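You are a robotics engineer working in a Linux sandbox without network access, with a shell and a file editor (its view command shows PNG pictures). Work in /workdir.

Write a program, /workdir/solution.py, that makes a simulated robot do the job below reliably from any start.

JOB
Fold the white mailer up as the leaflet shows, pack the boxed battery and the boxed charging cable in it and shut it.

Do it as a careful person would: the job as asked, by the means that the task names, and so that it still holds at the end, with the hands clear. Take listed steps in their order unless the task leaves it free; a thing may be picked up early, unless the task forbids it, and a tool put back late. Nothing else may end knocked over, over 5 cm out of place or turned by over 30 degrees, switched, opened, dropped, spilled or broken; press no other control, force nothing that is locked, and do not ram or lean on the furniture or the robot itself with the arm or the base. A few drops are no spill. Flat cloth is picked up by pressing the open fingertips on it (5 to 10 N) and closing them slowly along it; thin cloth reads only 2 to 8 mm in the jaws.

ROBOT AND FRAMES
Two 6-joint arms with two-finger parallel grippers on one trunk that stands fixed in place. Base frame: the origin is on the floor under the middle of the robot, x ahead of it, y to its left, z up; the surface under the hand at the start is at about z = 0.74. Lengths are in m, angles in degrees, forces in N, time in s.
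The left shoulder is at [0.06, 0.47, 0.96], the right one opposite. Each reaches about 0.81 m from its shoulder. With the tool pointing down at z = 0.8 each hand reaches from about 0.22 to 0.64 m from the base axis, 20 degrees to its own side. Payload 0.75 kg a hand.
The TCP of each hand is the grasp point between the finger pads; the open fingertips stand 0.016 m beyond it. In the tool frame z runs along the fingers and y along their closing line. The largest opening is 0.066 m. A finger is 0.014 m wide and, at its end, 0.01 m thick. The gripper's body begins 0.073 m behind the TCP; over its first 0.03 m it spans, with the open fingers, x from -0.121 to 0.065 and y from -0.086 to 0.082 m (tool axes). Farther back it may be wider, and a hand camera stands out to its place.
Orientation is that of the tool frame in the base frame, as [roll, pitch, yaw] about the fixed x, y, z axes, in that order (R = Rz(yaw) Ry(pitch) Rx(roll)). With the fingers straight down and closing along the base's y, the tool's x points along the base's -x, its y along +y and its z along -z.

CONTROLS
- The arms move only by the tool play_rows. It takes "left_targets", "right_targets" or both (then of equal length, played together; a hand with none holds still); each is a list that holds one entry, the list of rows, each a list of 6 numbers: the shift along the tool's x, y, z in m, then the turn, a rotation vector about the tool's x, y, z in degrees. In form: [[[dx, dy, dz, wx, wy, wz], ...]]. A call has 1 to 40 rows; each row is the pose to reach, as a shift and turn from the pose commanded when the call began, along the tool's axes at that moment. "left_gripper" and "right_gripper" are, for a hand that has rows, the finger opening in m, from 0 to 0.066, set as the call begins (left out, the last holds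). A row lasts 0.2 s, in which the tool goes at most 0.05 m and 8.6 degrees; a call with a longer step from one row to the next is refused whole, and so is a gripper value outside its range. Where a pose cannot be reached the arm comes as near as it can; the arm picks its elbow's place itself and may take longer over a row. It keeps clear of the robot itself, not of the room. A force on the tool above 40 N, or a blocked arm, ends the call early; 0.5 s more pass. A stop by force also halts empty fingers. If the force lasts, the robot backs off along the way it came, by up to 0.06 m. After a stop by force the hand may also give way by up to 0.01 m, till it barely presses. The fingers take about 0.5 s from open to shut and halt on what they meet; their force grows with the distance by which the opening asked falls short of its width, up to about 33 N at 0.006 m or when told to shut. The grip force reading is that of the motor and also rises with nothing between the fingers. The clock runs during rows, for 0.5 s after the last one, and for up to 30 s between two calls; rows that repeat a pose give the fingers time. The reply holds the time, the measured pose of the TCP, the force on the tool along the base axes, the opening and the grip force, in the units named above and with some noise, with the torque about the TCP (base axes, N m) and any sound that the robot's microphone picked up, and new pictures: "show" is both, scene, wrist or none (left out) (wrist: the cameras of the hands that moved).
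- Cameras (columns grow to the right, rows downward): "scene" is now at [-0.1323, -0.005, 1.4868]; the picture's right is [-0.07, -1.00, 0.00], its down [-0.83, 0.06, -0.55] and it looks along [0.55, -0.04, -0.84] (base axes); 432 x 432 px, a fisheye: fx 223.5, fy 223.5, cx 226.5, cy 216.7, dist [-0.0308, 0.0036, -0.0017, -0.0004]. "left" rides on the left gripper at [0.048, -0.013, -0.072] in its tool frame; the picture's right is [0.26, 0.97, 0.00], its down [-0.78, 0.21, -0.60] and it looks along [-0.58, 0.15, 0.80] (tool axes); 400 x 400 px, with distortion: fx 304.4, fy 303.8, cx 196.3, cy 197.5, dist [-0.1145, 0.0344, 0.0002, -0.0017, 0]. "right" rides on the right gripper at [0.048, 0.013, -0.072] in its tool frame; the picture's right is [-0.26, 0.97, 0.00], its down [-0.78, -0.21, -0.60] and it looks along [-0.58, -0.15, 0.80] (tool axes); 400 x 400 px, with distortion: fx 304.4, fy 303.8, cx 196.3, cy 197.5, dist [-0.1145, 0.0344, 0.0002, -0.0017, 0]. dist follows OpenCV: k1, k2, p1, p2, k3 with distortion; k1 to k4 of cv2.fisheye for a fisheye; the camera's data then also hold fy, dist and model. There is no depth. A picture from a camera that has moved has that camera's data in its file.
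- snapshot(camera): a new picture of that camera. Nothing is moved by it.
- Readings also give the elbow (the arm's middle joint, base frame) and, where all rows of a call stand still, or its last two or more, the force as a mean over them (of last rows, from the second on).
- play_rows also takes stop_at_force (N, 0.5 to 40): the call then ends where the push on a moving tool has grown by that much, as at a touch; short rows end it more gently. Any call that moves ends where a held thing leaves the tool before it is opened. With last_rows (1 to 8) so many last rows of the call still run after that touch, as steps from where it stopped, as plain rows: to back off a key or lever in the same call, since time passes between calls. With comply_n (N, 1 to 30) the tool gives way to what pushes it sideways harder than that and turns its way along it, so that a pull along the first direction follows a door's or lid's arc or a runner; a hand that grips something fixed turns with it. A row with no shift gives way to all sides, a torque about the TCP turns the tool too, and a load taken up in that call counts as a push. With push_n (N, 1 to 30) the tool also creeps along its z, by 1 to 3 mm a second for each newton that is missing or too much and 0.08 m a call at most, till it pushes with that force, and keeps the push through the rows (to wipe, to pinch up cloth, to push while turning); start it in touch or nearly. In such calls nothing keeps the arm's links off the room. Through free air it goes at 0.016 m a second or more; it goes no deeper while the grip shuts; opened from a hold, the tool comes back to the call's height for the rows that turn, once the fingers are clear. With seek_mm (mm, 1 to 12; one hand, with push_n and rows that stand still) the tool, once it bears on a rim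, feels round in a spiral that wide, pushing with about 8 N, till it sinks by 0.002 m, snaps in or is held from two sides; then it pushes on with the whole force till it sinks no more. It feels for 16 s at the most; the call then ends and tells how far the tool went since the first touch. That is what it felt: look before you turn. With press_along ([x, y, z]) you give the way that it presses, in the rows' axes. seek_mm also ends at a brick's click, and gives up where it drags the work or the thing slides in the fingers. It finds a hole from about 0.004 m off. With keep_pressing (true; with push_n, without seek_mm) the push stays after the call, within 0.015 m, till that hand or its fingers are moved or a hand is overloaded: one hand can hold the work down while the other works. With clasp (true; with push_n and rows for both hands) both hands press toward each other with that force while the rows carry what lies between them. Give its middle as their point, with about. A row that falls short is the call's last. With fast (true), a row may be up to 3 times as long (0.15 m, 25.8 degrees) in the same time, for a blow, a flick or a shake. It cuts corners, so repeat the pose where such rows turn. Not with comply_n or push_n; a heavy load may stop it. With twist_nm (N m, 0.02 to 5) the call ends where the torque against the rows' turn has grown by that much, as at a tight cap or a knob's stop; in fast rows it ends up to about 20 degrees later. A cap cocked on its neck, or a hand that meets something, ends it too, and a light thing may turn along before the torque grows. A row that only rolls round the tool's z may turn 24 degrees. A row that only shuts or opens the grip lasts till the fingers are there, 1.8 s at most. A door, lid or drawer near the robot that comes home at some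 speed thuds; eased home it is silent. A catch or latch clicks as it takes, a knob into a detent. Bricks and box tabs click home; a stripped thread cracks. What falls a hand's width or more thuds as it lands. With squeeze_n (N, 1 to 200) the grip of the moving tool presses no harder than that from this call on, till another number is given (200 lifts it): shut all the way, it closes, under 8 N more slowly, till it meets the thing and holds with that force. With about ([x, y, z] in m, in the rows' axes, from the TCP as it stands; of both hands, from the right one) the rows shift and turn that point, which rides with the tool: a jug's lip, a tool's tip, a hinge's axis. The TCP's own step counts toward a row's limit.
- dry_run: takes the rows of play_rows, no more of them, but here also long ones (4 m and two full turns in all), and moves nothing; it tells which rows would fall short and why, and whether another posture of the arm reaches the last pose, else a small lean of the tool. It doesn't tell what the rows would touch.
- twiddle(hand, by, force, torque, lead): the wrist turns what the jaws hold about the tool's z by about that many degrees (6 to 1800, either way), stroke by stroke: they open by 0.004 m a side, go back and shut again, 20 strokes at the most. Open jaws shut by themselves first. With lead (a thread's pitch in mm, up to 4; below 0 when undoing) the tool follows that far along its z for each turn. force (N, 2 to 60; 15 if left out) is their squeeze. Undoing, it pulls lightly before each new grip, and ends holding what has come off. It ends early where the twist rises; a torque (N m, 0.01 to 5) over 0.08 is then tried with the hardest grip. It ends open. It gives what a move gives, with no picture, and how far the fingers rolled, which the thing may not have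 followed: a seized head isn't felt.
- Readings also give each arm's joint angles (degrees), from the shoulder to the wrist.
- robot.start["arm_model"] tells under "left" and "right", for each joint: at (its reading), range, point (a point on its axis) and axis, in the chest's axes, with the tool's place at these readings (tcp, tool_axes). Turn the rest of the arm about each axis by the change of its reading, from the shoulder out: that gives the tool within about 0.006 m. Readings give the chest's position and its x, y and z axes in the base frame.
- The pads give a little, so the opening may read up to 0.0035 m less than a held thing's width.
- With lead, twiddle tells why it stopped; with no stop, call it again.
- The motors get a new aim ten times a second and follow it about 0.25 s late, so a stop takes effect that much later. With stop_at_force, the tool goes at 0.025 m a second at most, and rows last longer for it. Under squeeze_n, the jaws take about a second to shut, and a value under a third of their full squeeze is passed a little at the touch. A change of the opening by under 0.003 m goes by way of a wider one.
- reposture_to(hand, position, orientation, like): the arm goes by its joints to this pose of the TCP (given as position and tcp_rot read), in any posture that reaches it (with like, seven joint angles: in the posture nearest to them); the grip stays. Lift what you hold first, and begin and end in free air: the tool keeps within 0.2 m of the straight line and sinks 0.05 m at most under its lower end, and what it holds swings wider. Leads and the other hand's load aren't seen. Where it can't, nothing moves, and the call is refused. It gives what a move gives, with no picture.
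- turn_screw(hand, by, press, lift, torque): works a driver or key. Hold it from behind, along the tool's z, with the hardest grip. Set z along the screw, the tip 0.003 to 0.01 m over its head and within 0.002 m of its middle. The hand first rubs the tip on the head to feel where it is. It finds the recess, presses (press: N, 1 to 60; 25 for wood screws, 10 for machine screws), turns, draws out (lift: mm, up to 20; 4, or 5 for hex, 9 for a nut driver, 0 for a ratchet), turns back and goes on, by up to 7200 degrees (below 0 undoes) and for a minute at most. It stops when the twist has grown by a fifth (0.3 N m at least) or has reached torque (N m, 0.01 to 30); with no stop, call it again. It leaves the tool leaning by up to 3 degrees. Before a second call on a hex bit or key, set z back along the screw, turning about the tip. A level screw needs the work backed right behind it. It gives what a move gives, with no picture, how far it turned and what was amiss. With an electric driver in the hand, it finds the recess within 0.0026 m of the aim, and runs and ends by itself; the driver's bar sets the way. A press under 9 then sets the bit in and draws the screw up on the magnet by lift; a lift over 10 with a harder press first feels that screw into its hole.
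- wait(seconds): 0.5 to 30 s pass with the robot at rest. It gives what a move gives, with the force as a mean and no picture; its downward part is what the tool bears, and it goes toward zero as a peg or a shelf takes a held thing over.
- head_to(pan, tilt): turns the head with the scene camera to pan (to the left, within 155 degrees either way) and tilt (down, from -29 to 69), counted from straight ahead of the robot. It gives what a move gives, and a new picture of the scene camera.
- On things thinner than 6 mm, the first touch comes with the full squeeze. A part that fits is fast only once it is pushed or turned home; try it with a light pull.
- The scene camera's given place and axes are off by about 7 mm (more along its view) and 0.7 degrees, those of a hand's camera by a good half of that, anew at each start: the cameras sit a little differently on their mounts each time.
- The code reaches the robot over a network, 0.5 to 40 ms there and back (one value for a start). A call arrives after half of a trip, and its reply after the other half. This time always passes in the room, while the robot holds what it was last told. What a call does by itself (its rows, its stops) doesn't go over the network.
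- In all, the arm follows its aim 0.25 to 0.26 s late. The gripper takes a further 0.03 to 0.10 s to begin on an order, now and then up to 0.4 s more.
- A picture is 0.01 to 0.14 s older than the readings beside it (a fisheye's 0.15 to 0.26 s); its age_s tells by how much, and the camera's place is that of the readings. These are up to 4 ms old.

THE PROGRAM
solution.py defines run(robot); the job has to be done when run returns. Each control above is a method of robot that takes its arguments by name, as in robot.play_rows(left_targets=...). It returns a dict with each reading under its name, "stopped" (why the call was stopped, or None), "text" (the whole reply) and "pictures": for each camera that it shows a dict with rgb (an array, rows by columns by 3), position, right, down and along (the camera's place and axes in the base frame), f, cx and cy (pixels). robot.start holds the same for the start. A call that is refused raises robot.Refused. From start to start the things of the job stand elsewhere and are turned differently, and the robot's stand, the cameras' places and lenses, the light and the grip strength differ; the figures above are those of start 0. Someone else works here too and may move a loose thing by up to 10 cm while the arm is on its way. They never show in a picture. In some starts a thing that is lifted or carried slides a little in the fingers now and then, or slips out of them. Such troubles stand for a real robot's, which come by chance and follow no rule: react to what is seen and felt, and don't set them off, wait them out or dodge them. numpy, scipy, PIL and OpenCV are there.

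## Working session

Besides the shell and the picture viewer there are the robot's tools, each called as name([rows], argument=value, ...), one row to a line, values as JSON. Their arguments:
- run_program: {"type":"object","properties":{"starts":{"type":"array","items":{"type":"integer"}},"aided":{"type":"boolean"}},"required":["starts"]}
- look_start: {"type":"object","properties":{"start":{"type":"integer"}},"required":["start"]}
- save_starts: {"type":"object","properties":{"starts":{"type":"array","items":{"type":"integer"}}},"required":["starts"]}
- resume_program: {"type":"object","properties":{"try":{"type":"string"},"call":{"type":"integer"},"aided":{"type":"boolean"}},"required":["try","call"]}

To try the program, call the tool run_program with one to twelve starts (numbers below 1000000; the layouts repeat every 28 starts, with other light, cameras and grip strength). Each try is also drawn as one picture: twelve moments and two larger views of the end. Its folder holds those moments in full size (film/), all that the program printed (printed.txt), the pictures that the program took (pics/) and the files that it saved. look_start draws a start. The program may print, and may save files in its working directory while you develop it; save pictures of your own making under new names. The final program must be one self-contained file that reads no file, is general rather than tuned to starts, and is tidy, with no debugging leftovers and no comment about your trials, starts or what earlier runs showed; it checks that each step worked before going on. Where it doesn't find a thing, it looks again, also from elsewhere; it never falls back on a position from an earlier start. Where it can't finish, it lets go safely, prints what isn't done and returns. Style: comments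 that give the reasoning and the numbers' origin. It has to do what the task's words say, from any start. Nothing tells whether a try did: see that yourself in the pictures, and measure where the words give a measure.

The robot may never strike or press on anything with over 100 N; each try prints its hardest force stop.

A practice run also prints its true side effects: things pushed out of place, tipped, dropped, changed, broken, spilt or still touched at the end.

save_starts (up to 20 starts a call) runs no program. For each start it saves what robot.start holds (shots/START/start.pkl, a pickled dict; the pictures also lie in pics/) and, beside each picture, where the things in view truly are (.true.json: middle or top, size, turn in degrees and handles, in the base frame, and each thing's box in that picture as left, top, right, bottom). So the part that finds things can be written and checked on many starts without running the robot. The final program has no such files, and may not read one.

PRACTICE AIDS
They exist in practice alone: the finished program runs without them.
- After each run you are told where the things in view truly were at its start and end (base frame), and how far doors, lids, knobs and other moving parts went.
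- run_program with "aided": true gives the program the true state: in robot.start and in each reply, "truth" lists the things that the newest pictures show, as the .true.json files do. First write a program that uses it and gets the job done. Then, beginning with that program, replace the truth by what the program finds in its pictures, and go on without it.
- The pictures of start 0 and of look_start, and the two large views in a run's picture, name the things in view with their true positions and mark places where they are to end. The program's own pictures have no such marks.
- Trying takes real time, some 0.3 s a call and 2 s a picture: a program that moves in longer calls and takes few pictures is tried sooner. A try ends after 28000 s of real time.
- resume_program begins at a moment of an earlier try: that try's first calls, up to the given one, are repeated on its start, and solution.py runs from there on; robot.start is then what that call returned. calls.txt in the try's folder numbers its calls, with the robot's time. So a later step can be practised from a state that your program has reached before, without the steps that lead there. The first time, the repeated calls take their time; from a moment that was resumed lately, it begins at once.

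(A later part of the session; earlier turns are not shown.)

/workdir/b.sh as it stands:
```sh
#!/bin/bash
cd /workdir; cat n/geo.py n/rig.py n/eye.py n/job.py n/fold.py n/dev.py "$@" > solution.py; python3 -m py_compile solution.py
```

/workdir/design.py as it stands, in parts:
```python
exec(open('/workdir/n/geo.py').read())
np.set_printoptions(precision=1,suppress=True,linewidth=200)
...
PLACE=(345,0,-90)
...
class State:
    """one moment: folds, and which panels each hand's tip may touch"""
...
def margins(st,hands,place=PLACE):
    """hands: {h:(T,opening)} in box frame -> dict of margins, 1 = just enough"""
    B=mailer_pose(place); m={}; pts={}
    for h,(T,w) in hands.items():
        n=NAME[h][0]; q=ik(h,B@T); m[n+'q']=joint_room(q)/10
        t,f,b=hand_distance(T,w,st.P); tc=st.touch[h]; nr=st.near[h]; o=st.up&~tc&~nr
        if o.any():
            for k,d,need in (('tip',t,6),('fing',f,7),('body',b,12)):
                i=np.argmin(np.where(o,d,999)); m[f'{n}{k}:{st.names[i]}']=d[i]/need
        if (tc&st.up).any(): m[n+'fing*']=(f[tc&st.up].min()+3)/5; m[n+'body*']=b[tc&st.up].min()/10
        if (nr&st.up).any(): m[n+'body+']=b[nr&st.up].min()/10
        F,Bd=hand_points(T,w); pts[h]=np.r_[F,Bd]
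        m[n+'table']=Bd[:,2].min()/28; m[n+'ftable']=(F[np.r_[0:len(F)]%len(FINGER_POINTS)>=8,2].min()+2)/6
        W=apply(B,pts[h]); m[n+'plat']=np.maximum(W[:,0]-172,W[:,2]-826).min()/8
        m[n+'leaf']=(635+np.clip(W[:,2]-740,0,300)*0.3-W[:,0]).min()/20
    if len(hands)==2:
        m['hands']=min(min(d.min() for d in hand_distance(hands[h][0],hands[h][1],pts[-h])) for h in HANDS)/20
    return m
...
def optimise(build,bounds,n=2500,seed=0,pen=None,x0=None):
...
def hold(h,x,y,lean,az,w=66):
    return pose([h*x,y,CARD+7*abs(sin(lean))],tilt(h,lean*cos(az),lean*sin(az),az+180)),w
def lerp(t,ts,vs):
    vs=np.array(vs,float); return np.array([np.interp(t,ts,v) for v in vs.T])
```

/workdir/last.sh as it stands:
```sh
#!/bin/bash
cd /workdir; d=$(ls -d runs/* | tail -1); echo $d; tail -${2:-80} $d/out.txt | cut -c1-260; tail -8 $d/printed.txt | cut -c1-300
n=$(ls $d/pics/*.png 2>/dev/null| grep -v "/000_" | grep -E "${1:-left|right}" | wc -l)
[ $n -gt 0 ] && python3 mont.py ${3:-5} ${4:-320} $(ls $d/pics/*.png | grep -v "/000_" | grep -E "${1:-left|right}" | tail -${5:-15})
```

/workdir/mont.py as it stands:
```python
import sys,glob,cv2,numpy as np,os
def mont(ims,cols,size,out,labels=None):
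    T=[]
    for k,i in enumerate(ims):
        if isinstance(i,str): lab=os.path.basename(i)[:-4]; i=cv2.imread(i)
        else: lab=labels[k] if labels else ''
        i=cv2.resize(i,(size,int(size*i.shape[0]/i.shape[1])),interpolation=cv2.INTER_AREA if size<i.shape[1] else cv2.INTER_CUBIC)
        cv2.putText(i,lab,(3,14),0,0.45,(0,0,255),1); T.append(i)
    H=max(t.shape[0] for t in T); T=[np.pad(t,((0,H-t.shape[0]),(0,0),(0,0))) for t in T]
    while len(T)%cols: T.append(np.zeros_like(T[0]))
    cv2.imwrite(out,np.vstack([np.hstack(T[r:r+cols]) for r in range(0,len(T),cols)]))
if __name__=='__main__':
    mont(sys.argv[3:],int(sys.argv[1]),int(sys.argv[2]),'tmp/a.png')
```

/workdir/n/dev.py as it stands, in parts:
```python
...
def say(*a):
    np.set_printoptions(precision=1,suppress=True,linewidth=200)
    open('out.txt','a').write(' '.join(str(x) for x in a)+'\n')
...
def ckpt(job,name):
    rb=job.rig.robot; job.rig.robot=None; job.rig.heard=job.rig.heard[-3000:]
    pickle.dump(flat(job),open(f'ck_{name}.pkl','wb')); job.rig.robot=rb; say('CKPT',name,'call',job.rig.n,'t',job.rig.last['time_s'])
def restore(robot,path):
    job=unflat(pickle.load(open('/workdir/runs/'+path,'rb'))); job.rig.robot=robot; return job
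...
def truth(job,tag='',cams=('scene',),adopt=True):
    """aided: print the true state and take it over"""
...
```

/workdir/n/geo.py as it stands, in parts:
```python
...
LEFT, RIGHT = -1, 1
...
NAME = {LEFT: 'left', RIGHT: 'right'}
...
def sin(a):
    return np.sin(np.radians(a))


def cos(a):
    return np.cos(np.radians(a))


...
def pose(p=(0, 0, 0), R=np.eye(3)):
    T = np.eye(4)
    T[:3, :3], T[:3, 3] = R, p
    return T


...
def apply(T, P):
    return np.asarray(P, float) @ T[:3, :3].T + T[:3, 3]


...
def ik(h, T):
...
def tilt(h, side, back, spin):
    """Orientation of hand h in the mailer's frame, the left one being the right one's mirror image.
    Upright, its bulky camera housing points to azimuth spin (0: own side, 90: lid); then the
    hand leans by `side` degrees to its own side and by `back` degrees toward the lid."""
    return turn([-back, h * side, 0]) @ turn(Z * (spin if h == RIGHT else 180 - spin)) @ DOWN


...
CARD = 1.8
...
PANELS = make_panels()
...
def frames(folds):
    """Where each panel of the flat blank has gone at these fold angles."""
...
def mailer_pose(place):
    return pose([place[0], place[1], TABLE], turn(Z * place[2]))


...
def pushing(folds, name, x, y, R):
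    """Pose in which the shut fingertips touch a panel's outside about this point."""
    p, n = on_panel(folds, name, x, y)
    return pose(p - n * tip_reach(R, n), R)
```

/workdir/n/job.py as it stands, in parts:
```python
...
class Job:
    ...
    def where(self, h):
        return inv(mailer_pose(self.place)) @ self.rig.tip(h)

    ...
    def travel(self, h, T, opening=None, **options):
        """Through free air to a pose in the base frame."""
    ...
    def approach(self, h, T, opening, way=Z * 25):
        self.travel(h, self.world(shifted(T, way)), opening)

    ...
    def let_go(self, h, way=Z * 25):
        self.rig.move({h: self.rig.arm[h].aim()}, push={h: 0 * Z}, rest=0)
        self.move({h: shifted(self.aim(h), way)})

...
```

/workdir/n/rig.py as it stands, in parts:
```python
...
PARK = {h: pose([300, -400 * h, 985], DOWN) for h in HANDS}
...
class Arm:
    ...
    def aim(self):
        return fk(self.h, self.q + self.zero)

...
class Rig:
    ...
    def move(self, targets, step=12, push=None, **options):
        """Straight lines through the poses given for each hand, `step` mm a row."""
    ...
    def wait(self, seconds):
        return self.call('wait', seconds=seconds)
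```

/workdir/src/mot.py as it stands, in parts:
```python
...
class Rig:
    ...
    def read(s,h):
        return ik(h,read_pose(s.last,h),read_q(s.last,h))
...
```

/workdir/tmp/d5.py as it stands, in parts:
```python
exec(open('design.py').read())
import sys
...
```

resume_program(try="runs/027_start5", call=59, aided=true)

```text
start 5: the program ran to its end; ended at 327 s after 111 calls; force stops 0; side effects: spares box is still touched; picture: runs/028_start5/film.png
truly, at the start (base frame, m): white mailer middle [0.304, -0.008, 0.741], turned -81.0 degrees; boxed battery middle [0.323, -0.343, 0.748], turned 127.0 degrees; white mailer inside top [0.308, -0.008, 0.742], turned -81.0 degrees; boxed charging cable middle [0.296, 0.302, 0.749], turned 161.0 degrees; white mailer right outer wall middle [0.321, -0.127, 0.741], turned to -0.0 degrees (shut 90.0, open 0.0); white mailer right wall top middle [0.326, -0.158, 0.741], turned to 0.0 degrees (shut 90.0, open 0.0); white mailer right inner wall middle [0.331, -0.188, 0.741], turned to 0.0 degrees (shut 90.0, open 0.0); white mailer right back ear middle [0.4, -0.107, 0.741], turned to 0.0 degrees (shut 90.0, open 0.0); white mailer right front ear middle [0.24, -0.131, 0.741], turned to -0.0 degrees (shut 90.0, open 0.0); white mailer back wall middle [0.385, 0.004, 0.741], turned to -0.0 degrees (shut 90.0, open 0.0); white mailer front wall middle [0.222, -0.02, 0.741], turned to 0.0 degrees (shut 90.0, open 0.0); white mailer right lid wing middle [0.483, -0.087, 0.741], turned to 0.0 degrees (shut 90.0, open 0.0); white mailer left back ear middle [0.367, 0.114, 0.741], turned to 0.0 degrees (shut 90.0, open 0.0); white mailer left outer wall middle [0.286, 0.111, 0.741],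 turned to -0.0 degrees (shut 90.0, open 0.0); white mailer left wall top middle [0.281, 0.141, 0.741], turned to 0.0 degrees (shut 90.0, open 0.0); white mailer left inner wall middle [0.277, 0.172, 0.741], turned to 0.0 degrees (shut 90.0, open 0.0)
truly, at the end (base frame, m): white mailer middle [0.383, 0.002, 0.741], turned -91.0 degrees; boxed battery middle [0.323, -0.343, 0.748], turned 127.0 degrees; white mailer inside top [0.387, 0.002, 0.742], turned -91.0 degrees; boxed charging cable middle [0.296, 0.302, 0.749], turned 161.0 degrees; white mailer front wall middle [0.301, 0.004, 0.741], turned to 0.0 degrees (shut 90.0, open 0.0); white mailer right outer wall middle [0.381, -0.118, 0.741], turned to 0.4 degrees (shut 90.0, open 0.0); white mailer back wall middle [0.466, 0.001, 0.741], turned to 0.1 degrees (shut 90.0, open 0.0); white mailer left front ear middle [0.304, 0.115, 0.741], turned to 0.0 degrees (shut 90.0, open 0.0); white mailer right front ear middle [0.301, -0.108, 0.741], turned to 0.0 degrees (shut 90.0, open 0.0); white mailer right inner wall middle [0.381, -0.18, 0.742], turned to -0.0 degrees (shut 90.0, open 0.0); white mailer left outer wall middle [0.385, 0.122, 0.741], turned to 0.3 degrees (shut 90.0, open 0.0); white mailer lid middle [0.547, 0.0, 0.741], turned to -0.1 degrees (shut 90.0, open 0.0); white mailer left wall top middle [0.385, 0.154, 0.741], turned to 0.6 degrees (shut 90.0, open 0.0); white mailer left back ear middle [0.466, 0.113, 0.741], turned to 0.0 degrees (shut 90.0, open 0.0); white mailer left inner wall middle [0.386, 0.184, 0.742], turned to -0.0 degrees (shut 90.0, open 0.0); white mailer left lid wing middle [0.55, 0.104, 0.741], turned to 0.0 degrees (shut 90.0, open 0.0)
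truly, parts that move: white mailer right outer wall turns from 90 (shut) to 0 (open) degrees: -0 at the start, -0.1 to 0.5 on the way, 0.4 at the end; white mailer right wall top turns from 90 (shut) to 0 (open) degrees: 0 at the start, 0 to 0.9 on the way, 0.7 at the end; white mailer right inner wall turns from 90 (shut) to 0 (open) degrees: 0 at the start, 0 to 0 on the way, -0 at the end; white mailer right back ear turns from 90 (shut) to 0 (open) degrees: 0 at the start, 0 to 0.1 on the way, 0.1 at the end; white mailer right front ear turns from 90 (shut) to 0 (open) degrees: -0 at the start, -0 to -0 on the way, 0 at the end; white mailer back wall turns from 90 (shut) to 0 (open) degrees: -0 at the start, -0 to 0.1 on the way, 0.1 at the end; white mailer front wall turns from 90 (shut) to 0 (open) degrees: 0 at the start, 0 to 9.1 on the way, 0 at the end; white mailer right lid wing turns from 90 (shut) to 0 (open) degrees: 0 at the start, 0 to 0 on the way, 0 at the end
```

```bash
cd /workdir; d=$(ls -d runs/* | tail -1); grep -v "^  T" $d/out.txt | cut -c1-200; grep "^  T" $d/out.txt | sed -n '1p;$p'
```

```text
V (8, 4, -90, 50, 6, 0) 2.1 [ -43.3 -110.2   -1.1] [ -44.9 -102.8    9.4] 0.1
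V (12, 4, -90, 50, 6, 0) 2.2 [ -42.1 -110.4   -1.2] [ -44.6 -102.     9.5] 0.1
V (22, 4, -90, 50, 6, 0) 2.3 [ -42.9 -109.7   -1.5] [ -43.8 -108.7    7.6] 9.1
V (17, 4, -90, 50, 2, 0) 2.3 [ -42.9 -110.3   -1.5] [ -43.7 -108.7    6.1] 7.0
V (17, 4, -90, 50, 20, 0) 2.3 [ -42.1 -110.5   -1.5] [ -44.  -102.4    9.4] 0.5
V (17, 4, -90, 42, 6, 0) 2.4 [ -42.  -110.6   -1.3] [ -41.9 -108.9    2.7] 3.6
V (17, 4, -90, 53, 6, 0) 2.4 [ -42.4 -112.3   -1.3] [ -45.1 -105.5    9.8] 0.5
V (17, 16, -90, 50, 6, 0) 2.5 [ -43.1 -110.5   -1.6] [ -43.1 -108.4    7.5] 8.7
V (0, 12, -90, 50, 6, 0) 1.7 [ -42.  -110.5   -0.9] [ -44.4 -101.3    9.8] 0.0
V (8, 4, -90, 50, 6, 5) 2.3 [ -42.6 -110.3   -1.3] [ -44.7 -101.9   10.1] 0.1
V (17, 4, -90, 50, 6, 5) 2.4 [ -43.3 -110.7   -1.5] [ -44.6 -108.5    6.6] 6.9
V (17, 4, 0, 50, 6, 0) 2.1 [ -44.1 -109.3   -1.2] [ -43.7 -108.5    7.1] 8.4
V (8, 4, 0, 50, 6, 0) 1.9 [ -43.  -109.3   -0.9] [ -43.3 -108.4    7.8] 8.9
V (30, 4, 0, 50, 6, 0) 2.2 [ -42.5 -110.1   -1.1] [ -42.8 -108.9    6.9] 8.2
call 146 ["left hand out of reach, approached as far as the arm can: row 2 (row 2: the arm would meet the robot's body; short by 0.003 m and 0.0 degrees)"]
V (45, 4, 0, 50, 6, 0) -8.1 [ -45.6 -105.    19.4] [ -46.3 -103.    30.8] 0.0
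RESYNC -1 12.764541695545676 0.3563515698436289
V (17, 12, 0, 50, 6, 0) 2.3 [ -44.1 -109.9   -1.4] [ -44.2 -108.7    7.1] 8.7
V (0, 8, 0, 50, 6, 0) 1.9 [ -43.4 -109.4   -1.2] [ -43.8 -108.4    7.6] 8.8
V (17, 4, 0, 44, 6, 0) 2.4 [ -43.7 -109.2   -1.4] [ -44.1 -108.6    4.1] 5.4
  T 64  place [379.1  -0.6 -90. ] err [-0.3  0.1 -0.1] tilt 0 
  T 169  place [381.6  -0.2 -90.7] err [-0.5  0.  -0. ] tilt 0 front=5
```

```bash
cd /workdir
cat > n/fold.py <<'E'


def keyed(knots, step=9):
    """Rows at even steps of the first column, interpolated between the knots."""
    knots = np.array(knots, float)
    return [knots[0]] + [k for a, b in zip(knots, knots[1:]) for k in np.linspace(a, b, int(abs(b[0] - a[0]) / step) + 2)[1:]]


def leading(R, p, direction):
    """Pose that puts the outer edge of the shut finger that leads in this direction at p."""
    return pose(p - R[:, 1] * 10 * np.sign(R[:, 1] @ direction), R)


def swung(folds, name, across, angle, radius):
    """The point of a panel's outside at this distance from its hinge, if the panel is turned to this angle."""
    parent, hinge, away, _ = PANELS[name]
    return apply(frames(folds)[parent], hinge + across * abs(np.cross(away, Z)) + radius * (away * cos(angle) + Z * sin(angle))
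                 + CARD / 2 * (away * sin(angle) - Z * cos(angle)))


def lifting(h, folds, name, across, knots, sink=0):
    """knots: angle, radius, the hand's three tilt angles"""
    return [leading(tilt(h, *lean), swung(folds, name, across, angle, radius) - Z * sink, -PANELS[name][2])
            for angle, radius, *lean in keyed(knots)]


def catch_edge(job, h, name, across, length, lean):
    """Puts the finger on the table before a flat panel's edge and presses it against that edge."""
    def at(radius, sink):
        return lifting(h, job.folds, name, across, [(0, radius, *lean)], sink)[0]
    job.approach(h, at(length + 8, 0), 0, Z * 15)
    job.move({h: at(length + 8, 4)}, step=5)
    sink = at(length + 8, 0)[2, 3] - job.where(h)[2, 3] + 1
    job.move({h: [at(length + 8, sink), at(length - 8, sink)]}, step=3)
    say('catch', name, round(sink, 1), job.where(h)[:3, 3] - at(length, 0)[:3, 3])
    return sink
E
cat > n/e2.py <<'E'
def go(J,h,poses,tag,cams=None,**k):
    J.move({h:poses},**k); e=J.where(h)[:3,3]-J.aim(h)[:3,3]
    truth(J,f'{tag} e{e}',cams or (NAME[h],))
def lift_front(J):
    g=J.rig; h=LEFT
    J.hold(RIGHT,55,25,34,57); truth(J,'held',('left',))
    s=catch_edge(J,h,'front',-45,58,(5,12,0))
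    L=lambda *k:lifting(h,J.folds,'front',-45,k,s)
    go(J,h,L((0,50,5,12,0),(20,50,5,12,0)),'20',step=4)
    go(J,h,L((20,50,5,12,0),(45,50,10,5,0)),'45',step=5)
    go(J,h,L((45,50,10,5,0),(75,44,15,-8,0)),'75',step=5)
    s=0
    go(J,h,L((75,44,15,-8,0),(110,46,20,-18,0),(148,46,20,-18,0)),'148',step=6)
    g.wait(6); truth(J,'wait',('left',))
    go(J,h,L((148,46,20,-18,0),(68,48,20,-18,0)),'rest',('left','scene'),step=8)
def lift_ear(J):
    g=J.rig; h=LEFT; n=('back ear',h)
    s=catch_edge(J,h,n,76,48.6,(-6,0,-90))
    L=lambda *k:lifting(h,J.folds,n,76,k,s)
    go(J,h,L((0,41,-6,0,-90),(45,41,0,0,-90)),'45',step=4)
    go(J,h,L((45,41,0,0,-90),(75,35,12,0,-90),(108,36,20,0,-90)),'108',step=5)
    g.wait(5)
    go(J,h,L((108,36,20,0,-90),(40,40,20,0,-90)),'rest',step=8)
def main(robot):
    J=restore(robot,'024_start5/ck_canon.pkl')
    lift_front(J); J.travel(LEFT,PARK[LEFT]); J.let_go(RIGHT)
    ckpt(J,'front')
    J.hold(RIGHT,10,80,30,0); truth(J,'held',('scene',))
    lift_ear(J)
    ckpt(J,'ear')
E
./b.sh n/e2.py
```

```text
(no output)
```

resume_program(try="runs/024_start5", call=43, aided=true)

```text
start 5: the program ran to its end; ended at 137 s after 13 calls; force stops 0; side effects: spares box is still touched; spares box front is still touched; spares box right side is still touched; picture: runs/029_start5/film.png
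truly, at the start (base frame, m): white mailer middle [0.304, -0.008, 0.741], turned -81.0 degrees; boxed battery middle [0.323, -0.343, 0.748], turned 127.0 degrees; white mailer inside top [0.308, -0.008, 0.742], turned -81.0 degrees; boxed charging cable middle [0.296, 0.302, 0.749], turned 161.0 degrees; white mailer right outer wall middle [0.321, -0.127, 0.741], turned to -0.0 degrees (shut 90.0, open 0.0); white mailer right wall top middle [0.326, -0.158, 0.741], turned to 0.0 degrees (shut 90.0, open 0.0); white mailer right inner wall middle [0.331, -0.188, 0.741], turned to 0.0 degrees (shut 90.0, open 0.0); white mailer right back ear middle [0.4, -0.107, 0.741], turned to 0.0 degrees (shut 90.0, open 0.0); white mailer right front ear middle [0.24, -0.131, 0.741], turned to -0.0 degrees (shut 90.0, open 0.0); white mailer back wall middle [0.385, 0.004, 0.741], turned to -0.0 degrees (shut 90.0, open 0.0); white mailer front wall middle [0.222, -0.02, 0.741], turned to 0.0 degrees (shut 90.0, open 0.0); white mailer right lid wing middle [0.483, -0.087, 0.741], turned to 0.0 degrees (shut 90.0, open 0.0); white mailer left back ear middle [0.367, 0.114, 0.741], turned to 0.0 degrees (shut 90.0, open 0.0); white mailer left outer wall middle [0.286, 0.111, 0.741], turned to -0.0 degrees (shut 90.0, open 0.0); white mailer left wall top middle [0.281, 0.141, 0.741], turned to 0.0 degrees (shut 90.0, open 0.0); white mailer left inner wall middle [0.277, 0.172, 0.741], turned to 0.0 degrees (shut 90.0, open 0.0)
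truly, at the end (base frame, m): white mailer middle [0.349, 0.002, 0.741], turned -91.0 degrees; boxed battery middle [0.323, -0.343, 0.748], turned 127.0 degrees; white mailer inside top [0.353, 0.002, 0.742], turned -91.0 degrees; boxed charging cable middle [0.296, 0.302, 0.749], turned 161.0 degrees; white mailer front wall middle [0.286, 0.003, 0.768], turned to 70.8 degrees (shut 90.0, open 0.0); white mailer right outer wall middle [0.347, -0.118, 0.741], turned to 0.0 degrees (shut 90.0, open 0.0); white mailer right back ear middle [0.428, -0.111, 0.741], turned to 0.1 degrees (shut 90.0, open 0.0); white mailer left front ear middle [0.288, 0.115, 0.767], turned to 0.0 degrees (shut 90.0, open 0.0); white mailer back wall middle [0.431, 0.001, 0.741], turned to 0.1 degrees (shut 90.0, open 0.0); white mailer right inner wall middle [0.347, -0.18, 0.742], turned to -0.0 degrees (shut 90.0, open 0.0); white mailer left outer wall middle [0.35, 0.122, 0.741], turned to 0.0 degrees (shut 90.0, open 0.0); white mailer lid middle [0.513, 0.0, 0.741], turned to -0.0 degrees (shut 90.0, open 0.0); white mailer left inner wall middle [0.351, 0.184, 0.741], turned to -0.0 degrees (shut 90.0, open 0.0); white mailer left lid wing middle [0.515, 0.104, 0.741], turned to 0.0 degrees (shut 90.0, open 0.0); white mailer tuck flap middle [0.591, -0.001, 0.741], turned to 0.0 degrees (shut 90.0, open 0.0); mailer leaflet middle [0.766, 0.013, 0.873], turned -90.0 degrees
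truly, parts that move: white mailer right outer wall turns from 90 (shut) to 0 (open) degrees: -0 at the start, -0 to -0 on the way, 0 at the end; white mailer right wall top turns from 90 (shut) to 0 (open) degrees: 0 at the start, 0 to 0.9 on the way, 0.9 at the end; white mailer right inner wall turns from 90 (shut) to 0 (open) degrees: 0 at the start, 0 to 0 on the way, -0 at the end; white mailer right back ear turns from 90 (shut) to 0 (open) degrees: 0 at the start, 0 to 0.1 on the way, 0.1 at the end; white mailer right front ear turns from 90 (shut) to 0 (open) degrees: -0 at the start, -0 to -0 on the way, 0 at the end; white mailer back wall turns from 90 (shut) to 0 (open) degrees: -0 at the start, -0 to 0.1 on the way, 0.1 at the end; white mailer front wall turns from 90 (shut) to 0 (open) degrees: 0 at the start, 0 to 70.8 on the way, 70.8 at the end; white mailer right lid wing turns from 90 (shut) to 0 (open) degrees: 0 at the start, 0 to 0 on the way, 0 at the end
```

```bash
cd /workdir; ./last.sh left 80 4 320
```

```text
runs/029_start5
  T 47 held place [346.6  -0.7 -90.7] err [-1.   0.5 -0.1] tilt 0 
catch front 1.5 [ 0.8  2.1 -0.4]
  T 52 20 e[ 0.5 -6.3 -2.1] place [346.9  -0.7 -90.6] err [-0.3  0.  -0.1] tilt 0 front=14
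  T 54 45 e[ 0.1 -8.3 -1.3] place [347.1  -0.5 -90.8] err [-0.2 -0.2  0.2] tilt 0 front=35
  T 56 75 e[ 3.3 -3.5  3.9] place [347.1  -0.5 -90.8] err [-0. -0.  0.] tilt 0 front=71
,-8,0),(110,46,20,-18,0),(148,46,20,-18,0)),'148',step=6)
    ~~^^^^^^^^^^^^^^^^^^^^^^^^^^^^^^^^^^^^^^^^^^^^^^^^^^^^^^^^^^^^^^^^^^^^^^^^^
  File "solution.py", line 747, in go
    J.move({h:poses},**k); e=J.where(h)[:3,3]-J.aim(h)[:3,3]
    ~~~~~~^^^^^^^^^^^^^^^
  File "solution.py", line 594, in move
    return self.rig.move({h: self.world(T) for h, T in targets.items()}, **options)
           ~~~~~~~~~~~~~^^^^^^^^^^^^^^^^^^^^^^^^^^^^^^^^^^^^^^^^^^^^^^^^^^^^^^^^^^^
  File "solution.py", line 366, in move
    paths[h] += [(self.arm[h].joints(between(at[h], to[h], (i + 1) / rows)), force[h]) for i in range(rows)]
                  ~~~~~~~~~~~~~~~~~~^^^^^^^^^^^^^^^^^^^^^^^^^^^^^^^^^^^^^^^
  File "solution.py", line 285, in joints
    raise Failed(f'the {NAME[self.h]} hand cannot reach a pose {q.round()}')
<run_path>.Failed: the left hand cannot reach a pose [ 63.  28. 110. -24.  19. 174.]
```

```bash
cd /workdir; export OMP_NUM_THREADS=1 OPENBLAS_NUM_THREADS=1
python3 - <<'E'
s=open('design.py').read()
s=s.replace("exec(open('/workdir/n/geo.py').read())","exec(open('/workdir/n/geo.py').read()); exec(open('/workdir/n/fold.py').read())")
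s=s.replace("np.maximum(W[:,0]-172,W[:,2]-826).min()/8","np.maximum(W[:,0]-172,W[:,2]-826).min()/10")
s+='''
def showq(seq):
    for st,hs in seq: print('  ',*[f'{NAME[h][0]} {ik(h,mailer_pose(PLACE)@T).round()} {T[:3,3].round()}' for h,(T,w) in hs.items()])
'''
open('design.py','w').write(s)
E
cat > tmp/d1.py <<'E'
exec(open('design.py').read())
ang=(0,45,75,110,148); rad=(66,56,46,46,46)
S=[State({'front':a},{LEFT:['front']}) for a in ang]
def build(x):
    seq=[]; H=hold(RIGHT,*x[9:13],w=56)
    for a,r,st in zip(ang,rad,S):
        p=lerp(a,(0,75,148),x[:9].reshape(3,3))
        seq.append((st,{LEFT:(lifting(LEFT,{},'front',x[13],[(a,r,*p)])[0],0),RIGHT:H}))
    return seq
x=optimise(build,[(0,25),(8,14),(-5,10),(0,35),(-15,5),(-10,50),(0,40),(-25,5),(-10,70),(0,70),(10,45),(10,50),(0,90),(-70,-22)],n=1200,pen=lambda x:0.003*(abs(x[2]-x[5])+abs(x[5]-x[8]))+0.006*(x[9]-x[13]))
showq(build(x))
E
cat > tmp/d2.py <<'E'
exec(open('design.py').read())
import sys
n=('back ear',LEFT); ang=(0,45,75,110); rad=(56,46,37,37)
S=[State({'front':85,n:a},{LEFT:[n]}) for a in ang]
for spin in (90,-90):
  def build(x):
    seq=[]; H=hold(RIGHT,*x[6:10],w=56)
    for a,r,st in zip(ang,rad,S):
        p=lerp(a,(0,110),x[:6].reshape(2,3))
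        seq.append((st,{LEFT:(lifting(LEFT,{},n,76,[(a,r,*p)])[0],0),RIGHT:H}))
    return seq
  x=optimise(build,[(-8,-4),(-20,20),(spin-5,spin+5),(5,30),(-20,20),(spin-20,spin+20),(-20,80),(70,90),(10,50),(-40,40)],n=500)
  showq(build(x))
E
python3 tmp/d1.py > tmp/o1 & python3 tmp/d2.py > tmp/o2; wait; cat tmp/o1 tmp/o2
```

```text
best -0.06 [2, 13, 10, 15, -4, 5, 29, 2, 3, 57, 44, 29, 31, -50]
   lfing*@2=1.4 rtable@0=1.5 hands@3=1.5 lq@4=1.6 rfing:front@4=1.7 lplat@0=1.8 ltable@4=1.9 rq@0=2.0
   l [ 64.  39.  93.  16.  53. 133.] [ -52. -129.    2.] r [  40.   48.   80.   36.   54. -103.] [57. 44.  5.]
   l [ 63.  30. 101.  10.  42. 139.] [ -51. -104.   40.] r [  40.   48.   80.   36.   54. -103.] [57. 44.  5.]
   l [ 62.  28. 105.   7.  32. 142.] [-51. -76.  44.] r [  40.   48.   80.   36.   54. -103.] [57. 44.  5.]
   l [ 56.  29. 106.  24.  29. 123.] [-51. -49.  44.] r [  40.   48.   80.   36.   54. -103.] [57. 44.  5.]
   l [ 50.  33. 105.  47.  28.  97.] [-51. -25.  26.] r [  40.   48.   80.   36.   54. -103.] [57. 44.  5.]
best 1.43 [-5, -8, 95, 24, -1, 110, 80, 89, 10, -40]
   lfing*@2=2.2
   l [ 45.  41.  89. -12.  48.  48.] [-154.   77.    1.] r [46. 46. 79.  1. 45. -5.] [80. 89.  3.]
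   l [42. 36. 91.  2. 44. 30.] [-131.   78.   32.] r [46. 46. 79.  1. 45. -5.] [80. 89.  3.]
   l [41. 37. 90. 14. 41. 17.] [-108.   79.   34.] r [46. 46. 79.  1. 45. -5.] [80. 89.  3.]
   l [39. 38. 90. 29. 38. -2.] [-85.  79.  32.] r [46. 46. 79.  1. 45. -5.] [80. 89.  3.]
best 1.19 [-4, 0, -88, 29, 8, -110, 80, 77, 20, 0]
   hands@3=1.8 rtable@0=1.9 lfing*@2=2.1 lq@3=2.2
   l [  42.   43.   83.   -4.   56. -137.] [-154.   76.    1.] r [ 41.  43.  86.  24.  40. -66.] [80. 77.  4.]
   l [  39.   39.   86.   12.   52. -141.] [-131.   75.   31.] r [ 41.  43.  86.  24.  40. -66.] [80. 77.  4.]
   l [  38.   39.   87.   24.   49. -144.] [-108.   74.   34.] r [ 41.  43.  86.  24.  40. -66.] [80. 77.  4.]
   l [  36.   41.   87.   40.   47. -150.] [-85.  72.  32.] r [ 41.  43.  86.  24.  40. -66.] [80. 77.  4.]
```

```bash
cd /workdir; export OMP_NUM_THREADS=1 OPENBLAS_NUM_THREADS=1
cat >> n/fold.py <<'E'


def pinching(folds, name, x, y, pitch, flip):
    """Pose of a hand that holds a panel at this point of the flat blank, its fingers lying in the panel's plane."""
    z = -np.array([np.sign(x) * cos(pitch), sin(pitch), 0])
    return frames(folds)[name] @ pose([x, y, CARD / 2], np.c_[np.cross(Z * flip, z), Z * flip, z])
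E
cat > tmp/d5.py <<'E'
exec(open('design.py').read())
n=('back ear',LEFT); ang=(0,0,30,60,85,105,125,147)
def build(x):
    seq=[]
    for i,a in enumerate(ang):
        e=np.interp(a,(0,60,105,147),[62,*x[2:5]]); f={'front':85,'back':a,n:e}
        seq.append((State(f,{LEFT:[n]}),{LEFT:(pinching(f,n,-88.4-x[1],53.6+x[0],x[5],-1),24 if i==0 else 2)}))
    return seq
x=optimise(build,[(30,42),(18,26),(0,70),(-30,0),(-55,0),(0,60)],n=600,pen=lambda x:-0.004*x[4])
showq(build(x))
E
cat > tmp/d6.py <<'E'
exec(open('design.py').read())
import sys
for wall,k in (('front',-1),('back',1)):
 n=(wall+' ear',LEFT); ang=(-14,30,60,90,120,152)
 S=[State({'front':86,'back':86,n:max(a,0)},{LEFT:[n]}) for a in ang]
 for lo in map(int,sys.argv[1:]):
  def build(x):
    seq=[]
    for a,st in zip(ang,S):
        p=lerp(a,(0,90,152),x[:9].reshape(3,3))
        seq.append((st,{LEFT:(pushing({**st.folds,n:a},n,-88.4-x[9],k*(53.6+x[10]),tilt(LEFT,*p)),0)}))
    return seq
  print(wall,lo); x=optimise(build,[(10,55),(-40,40),(lo,lo+180)]*3+[(32,38),(20,30)],n=800,pen=lambda x:0.003*abs(np.diff(x[:9].reshape(3,3),axis=0)).sum()+0.02*(x[10]-20))
  showq(build(x)[::5])
E
(python3 tmp/d5.py;  python3 tmp/d6.py -20) > tmp/o1 & python3 tmp/d6.py 160 > tmp/o2; wait; cat tmp/o1 tmp/o2
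```

```text
best -0.24 [42, 26, 37, -30, -55, 28]
   ltable@4=0.7 lfing*@2=0.8 lq@0=0.9 lleaf@0=2.0
   l [30. 59. 57. 37. 81. 11.] [-101.   96.   24.]
   l [30. 59. 57. 37. 81. 11.] [-101.   96.   24.]
   l [ 32.  38.  95.  51.  42. -25.] [-105.   80.   39.]
   l [  35.   31.  117.  109.   28. -105.] [-109.   61.   45.]
   l [  25.   41.  110.   95.   55. -141.] [-114.   57.   43.]
   l [  26.   44.   95.   68.   62. -148.] [-111.   55.   45.]
   l [  30.   38.   99.   60.   51. -159.] [-108.   44.   45.]
   l [  39.   30.  107.   48.   32. -162.] [-103.   30.   42.]
front -20
best 0.06 [38, -1, 92, 45, -4, 75, 44, 4, 64, 36, 26]
   lfing:front@5=0.8 ltable@3=1.0 lbody:('wing', -1)@5=1.2 lq@0=1.3 lfing*@0=1.4 ltip:front@5=2.0
   l [ 46.  24. 132. 102.  25. -53.] [-121.  -73.   26.]
   l [ 44.  33. 115.  89.  33. -10.] [-61. -31.  29.]
back -20
best -0.25 [49, -6, 160, 48, -16, 160, 55, -12, 160, 38, 20]
   ltable@5=0.3 lbody:('wing', -1)@5=0.4 lfing:('wing', -1)@5=0.6 lq@3=1.5 lfing*@1=1.5
   l [  28.   39.  111.   94.   38. -124.] [-122.   76.   19.]
   l [  41.   39.  116.  126.   39. -148.] [-60.  28.  23.]
front 160
best 0.33 [14, 0, 276, 18, -2, 271, 19, 4, 266, 35, 30]
   lbody:lid@4=1.1 lfing*@1=1.2 lbody:('wing', -1)@3=1.5 lfing:front@5=1.7 lq@0=1.7
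   l [  55.   24.  117.   17.   29. -145.] [-120.  -74.   30.]
   l [  51.   33.  100.   25.   37. -144.] [-63. -30.  33.]
back 160
best -0.64 [47, -4, 311, 28, -36, 310, 15, -33, 305, 36, 30]
   lq@2=0.4 lbody:('wing', -1)@1=0.4 ltable@3=0.5 lbody:lid@5=0.8 lfing:front@4=0.9 lfing*@0=1.0 lfing:('front ear', -1)@3=1.1 lbody:('front ear', -1)@4=1.4 ltip:back@5=1.6
   l [ 29.  37. 109.  86.  38.  94.] [-120.   76.   29.]
   l [ 61.  34. 106. -66.  22. -96.] [-60.  33.  32.]
```

```bash
cd /workdir; ls; ls n; wc -l n/*.py
```

```text
__pycache__
b.sh
design.py
last.sh
lg.py
mont.py
n
pics
runs
shots
solution.py
src
start0
tmp
dev.py
e1.py
e2.py
e3.py
e4.py
eye.py
fold.py
geo.py
job.py
rig.py
   56 n/dev.py
   11 n/e1.py
   30 n/e2.py
   11 n/e3.py
   18 n/e4.py
  180 n/eye.py
   42 n/fold.py
  242 n/geo.py
   78 n/job.py
  153 n/rig.py
  821 total
```

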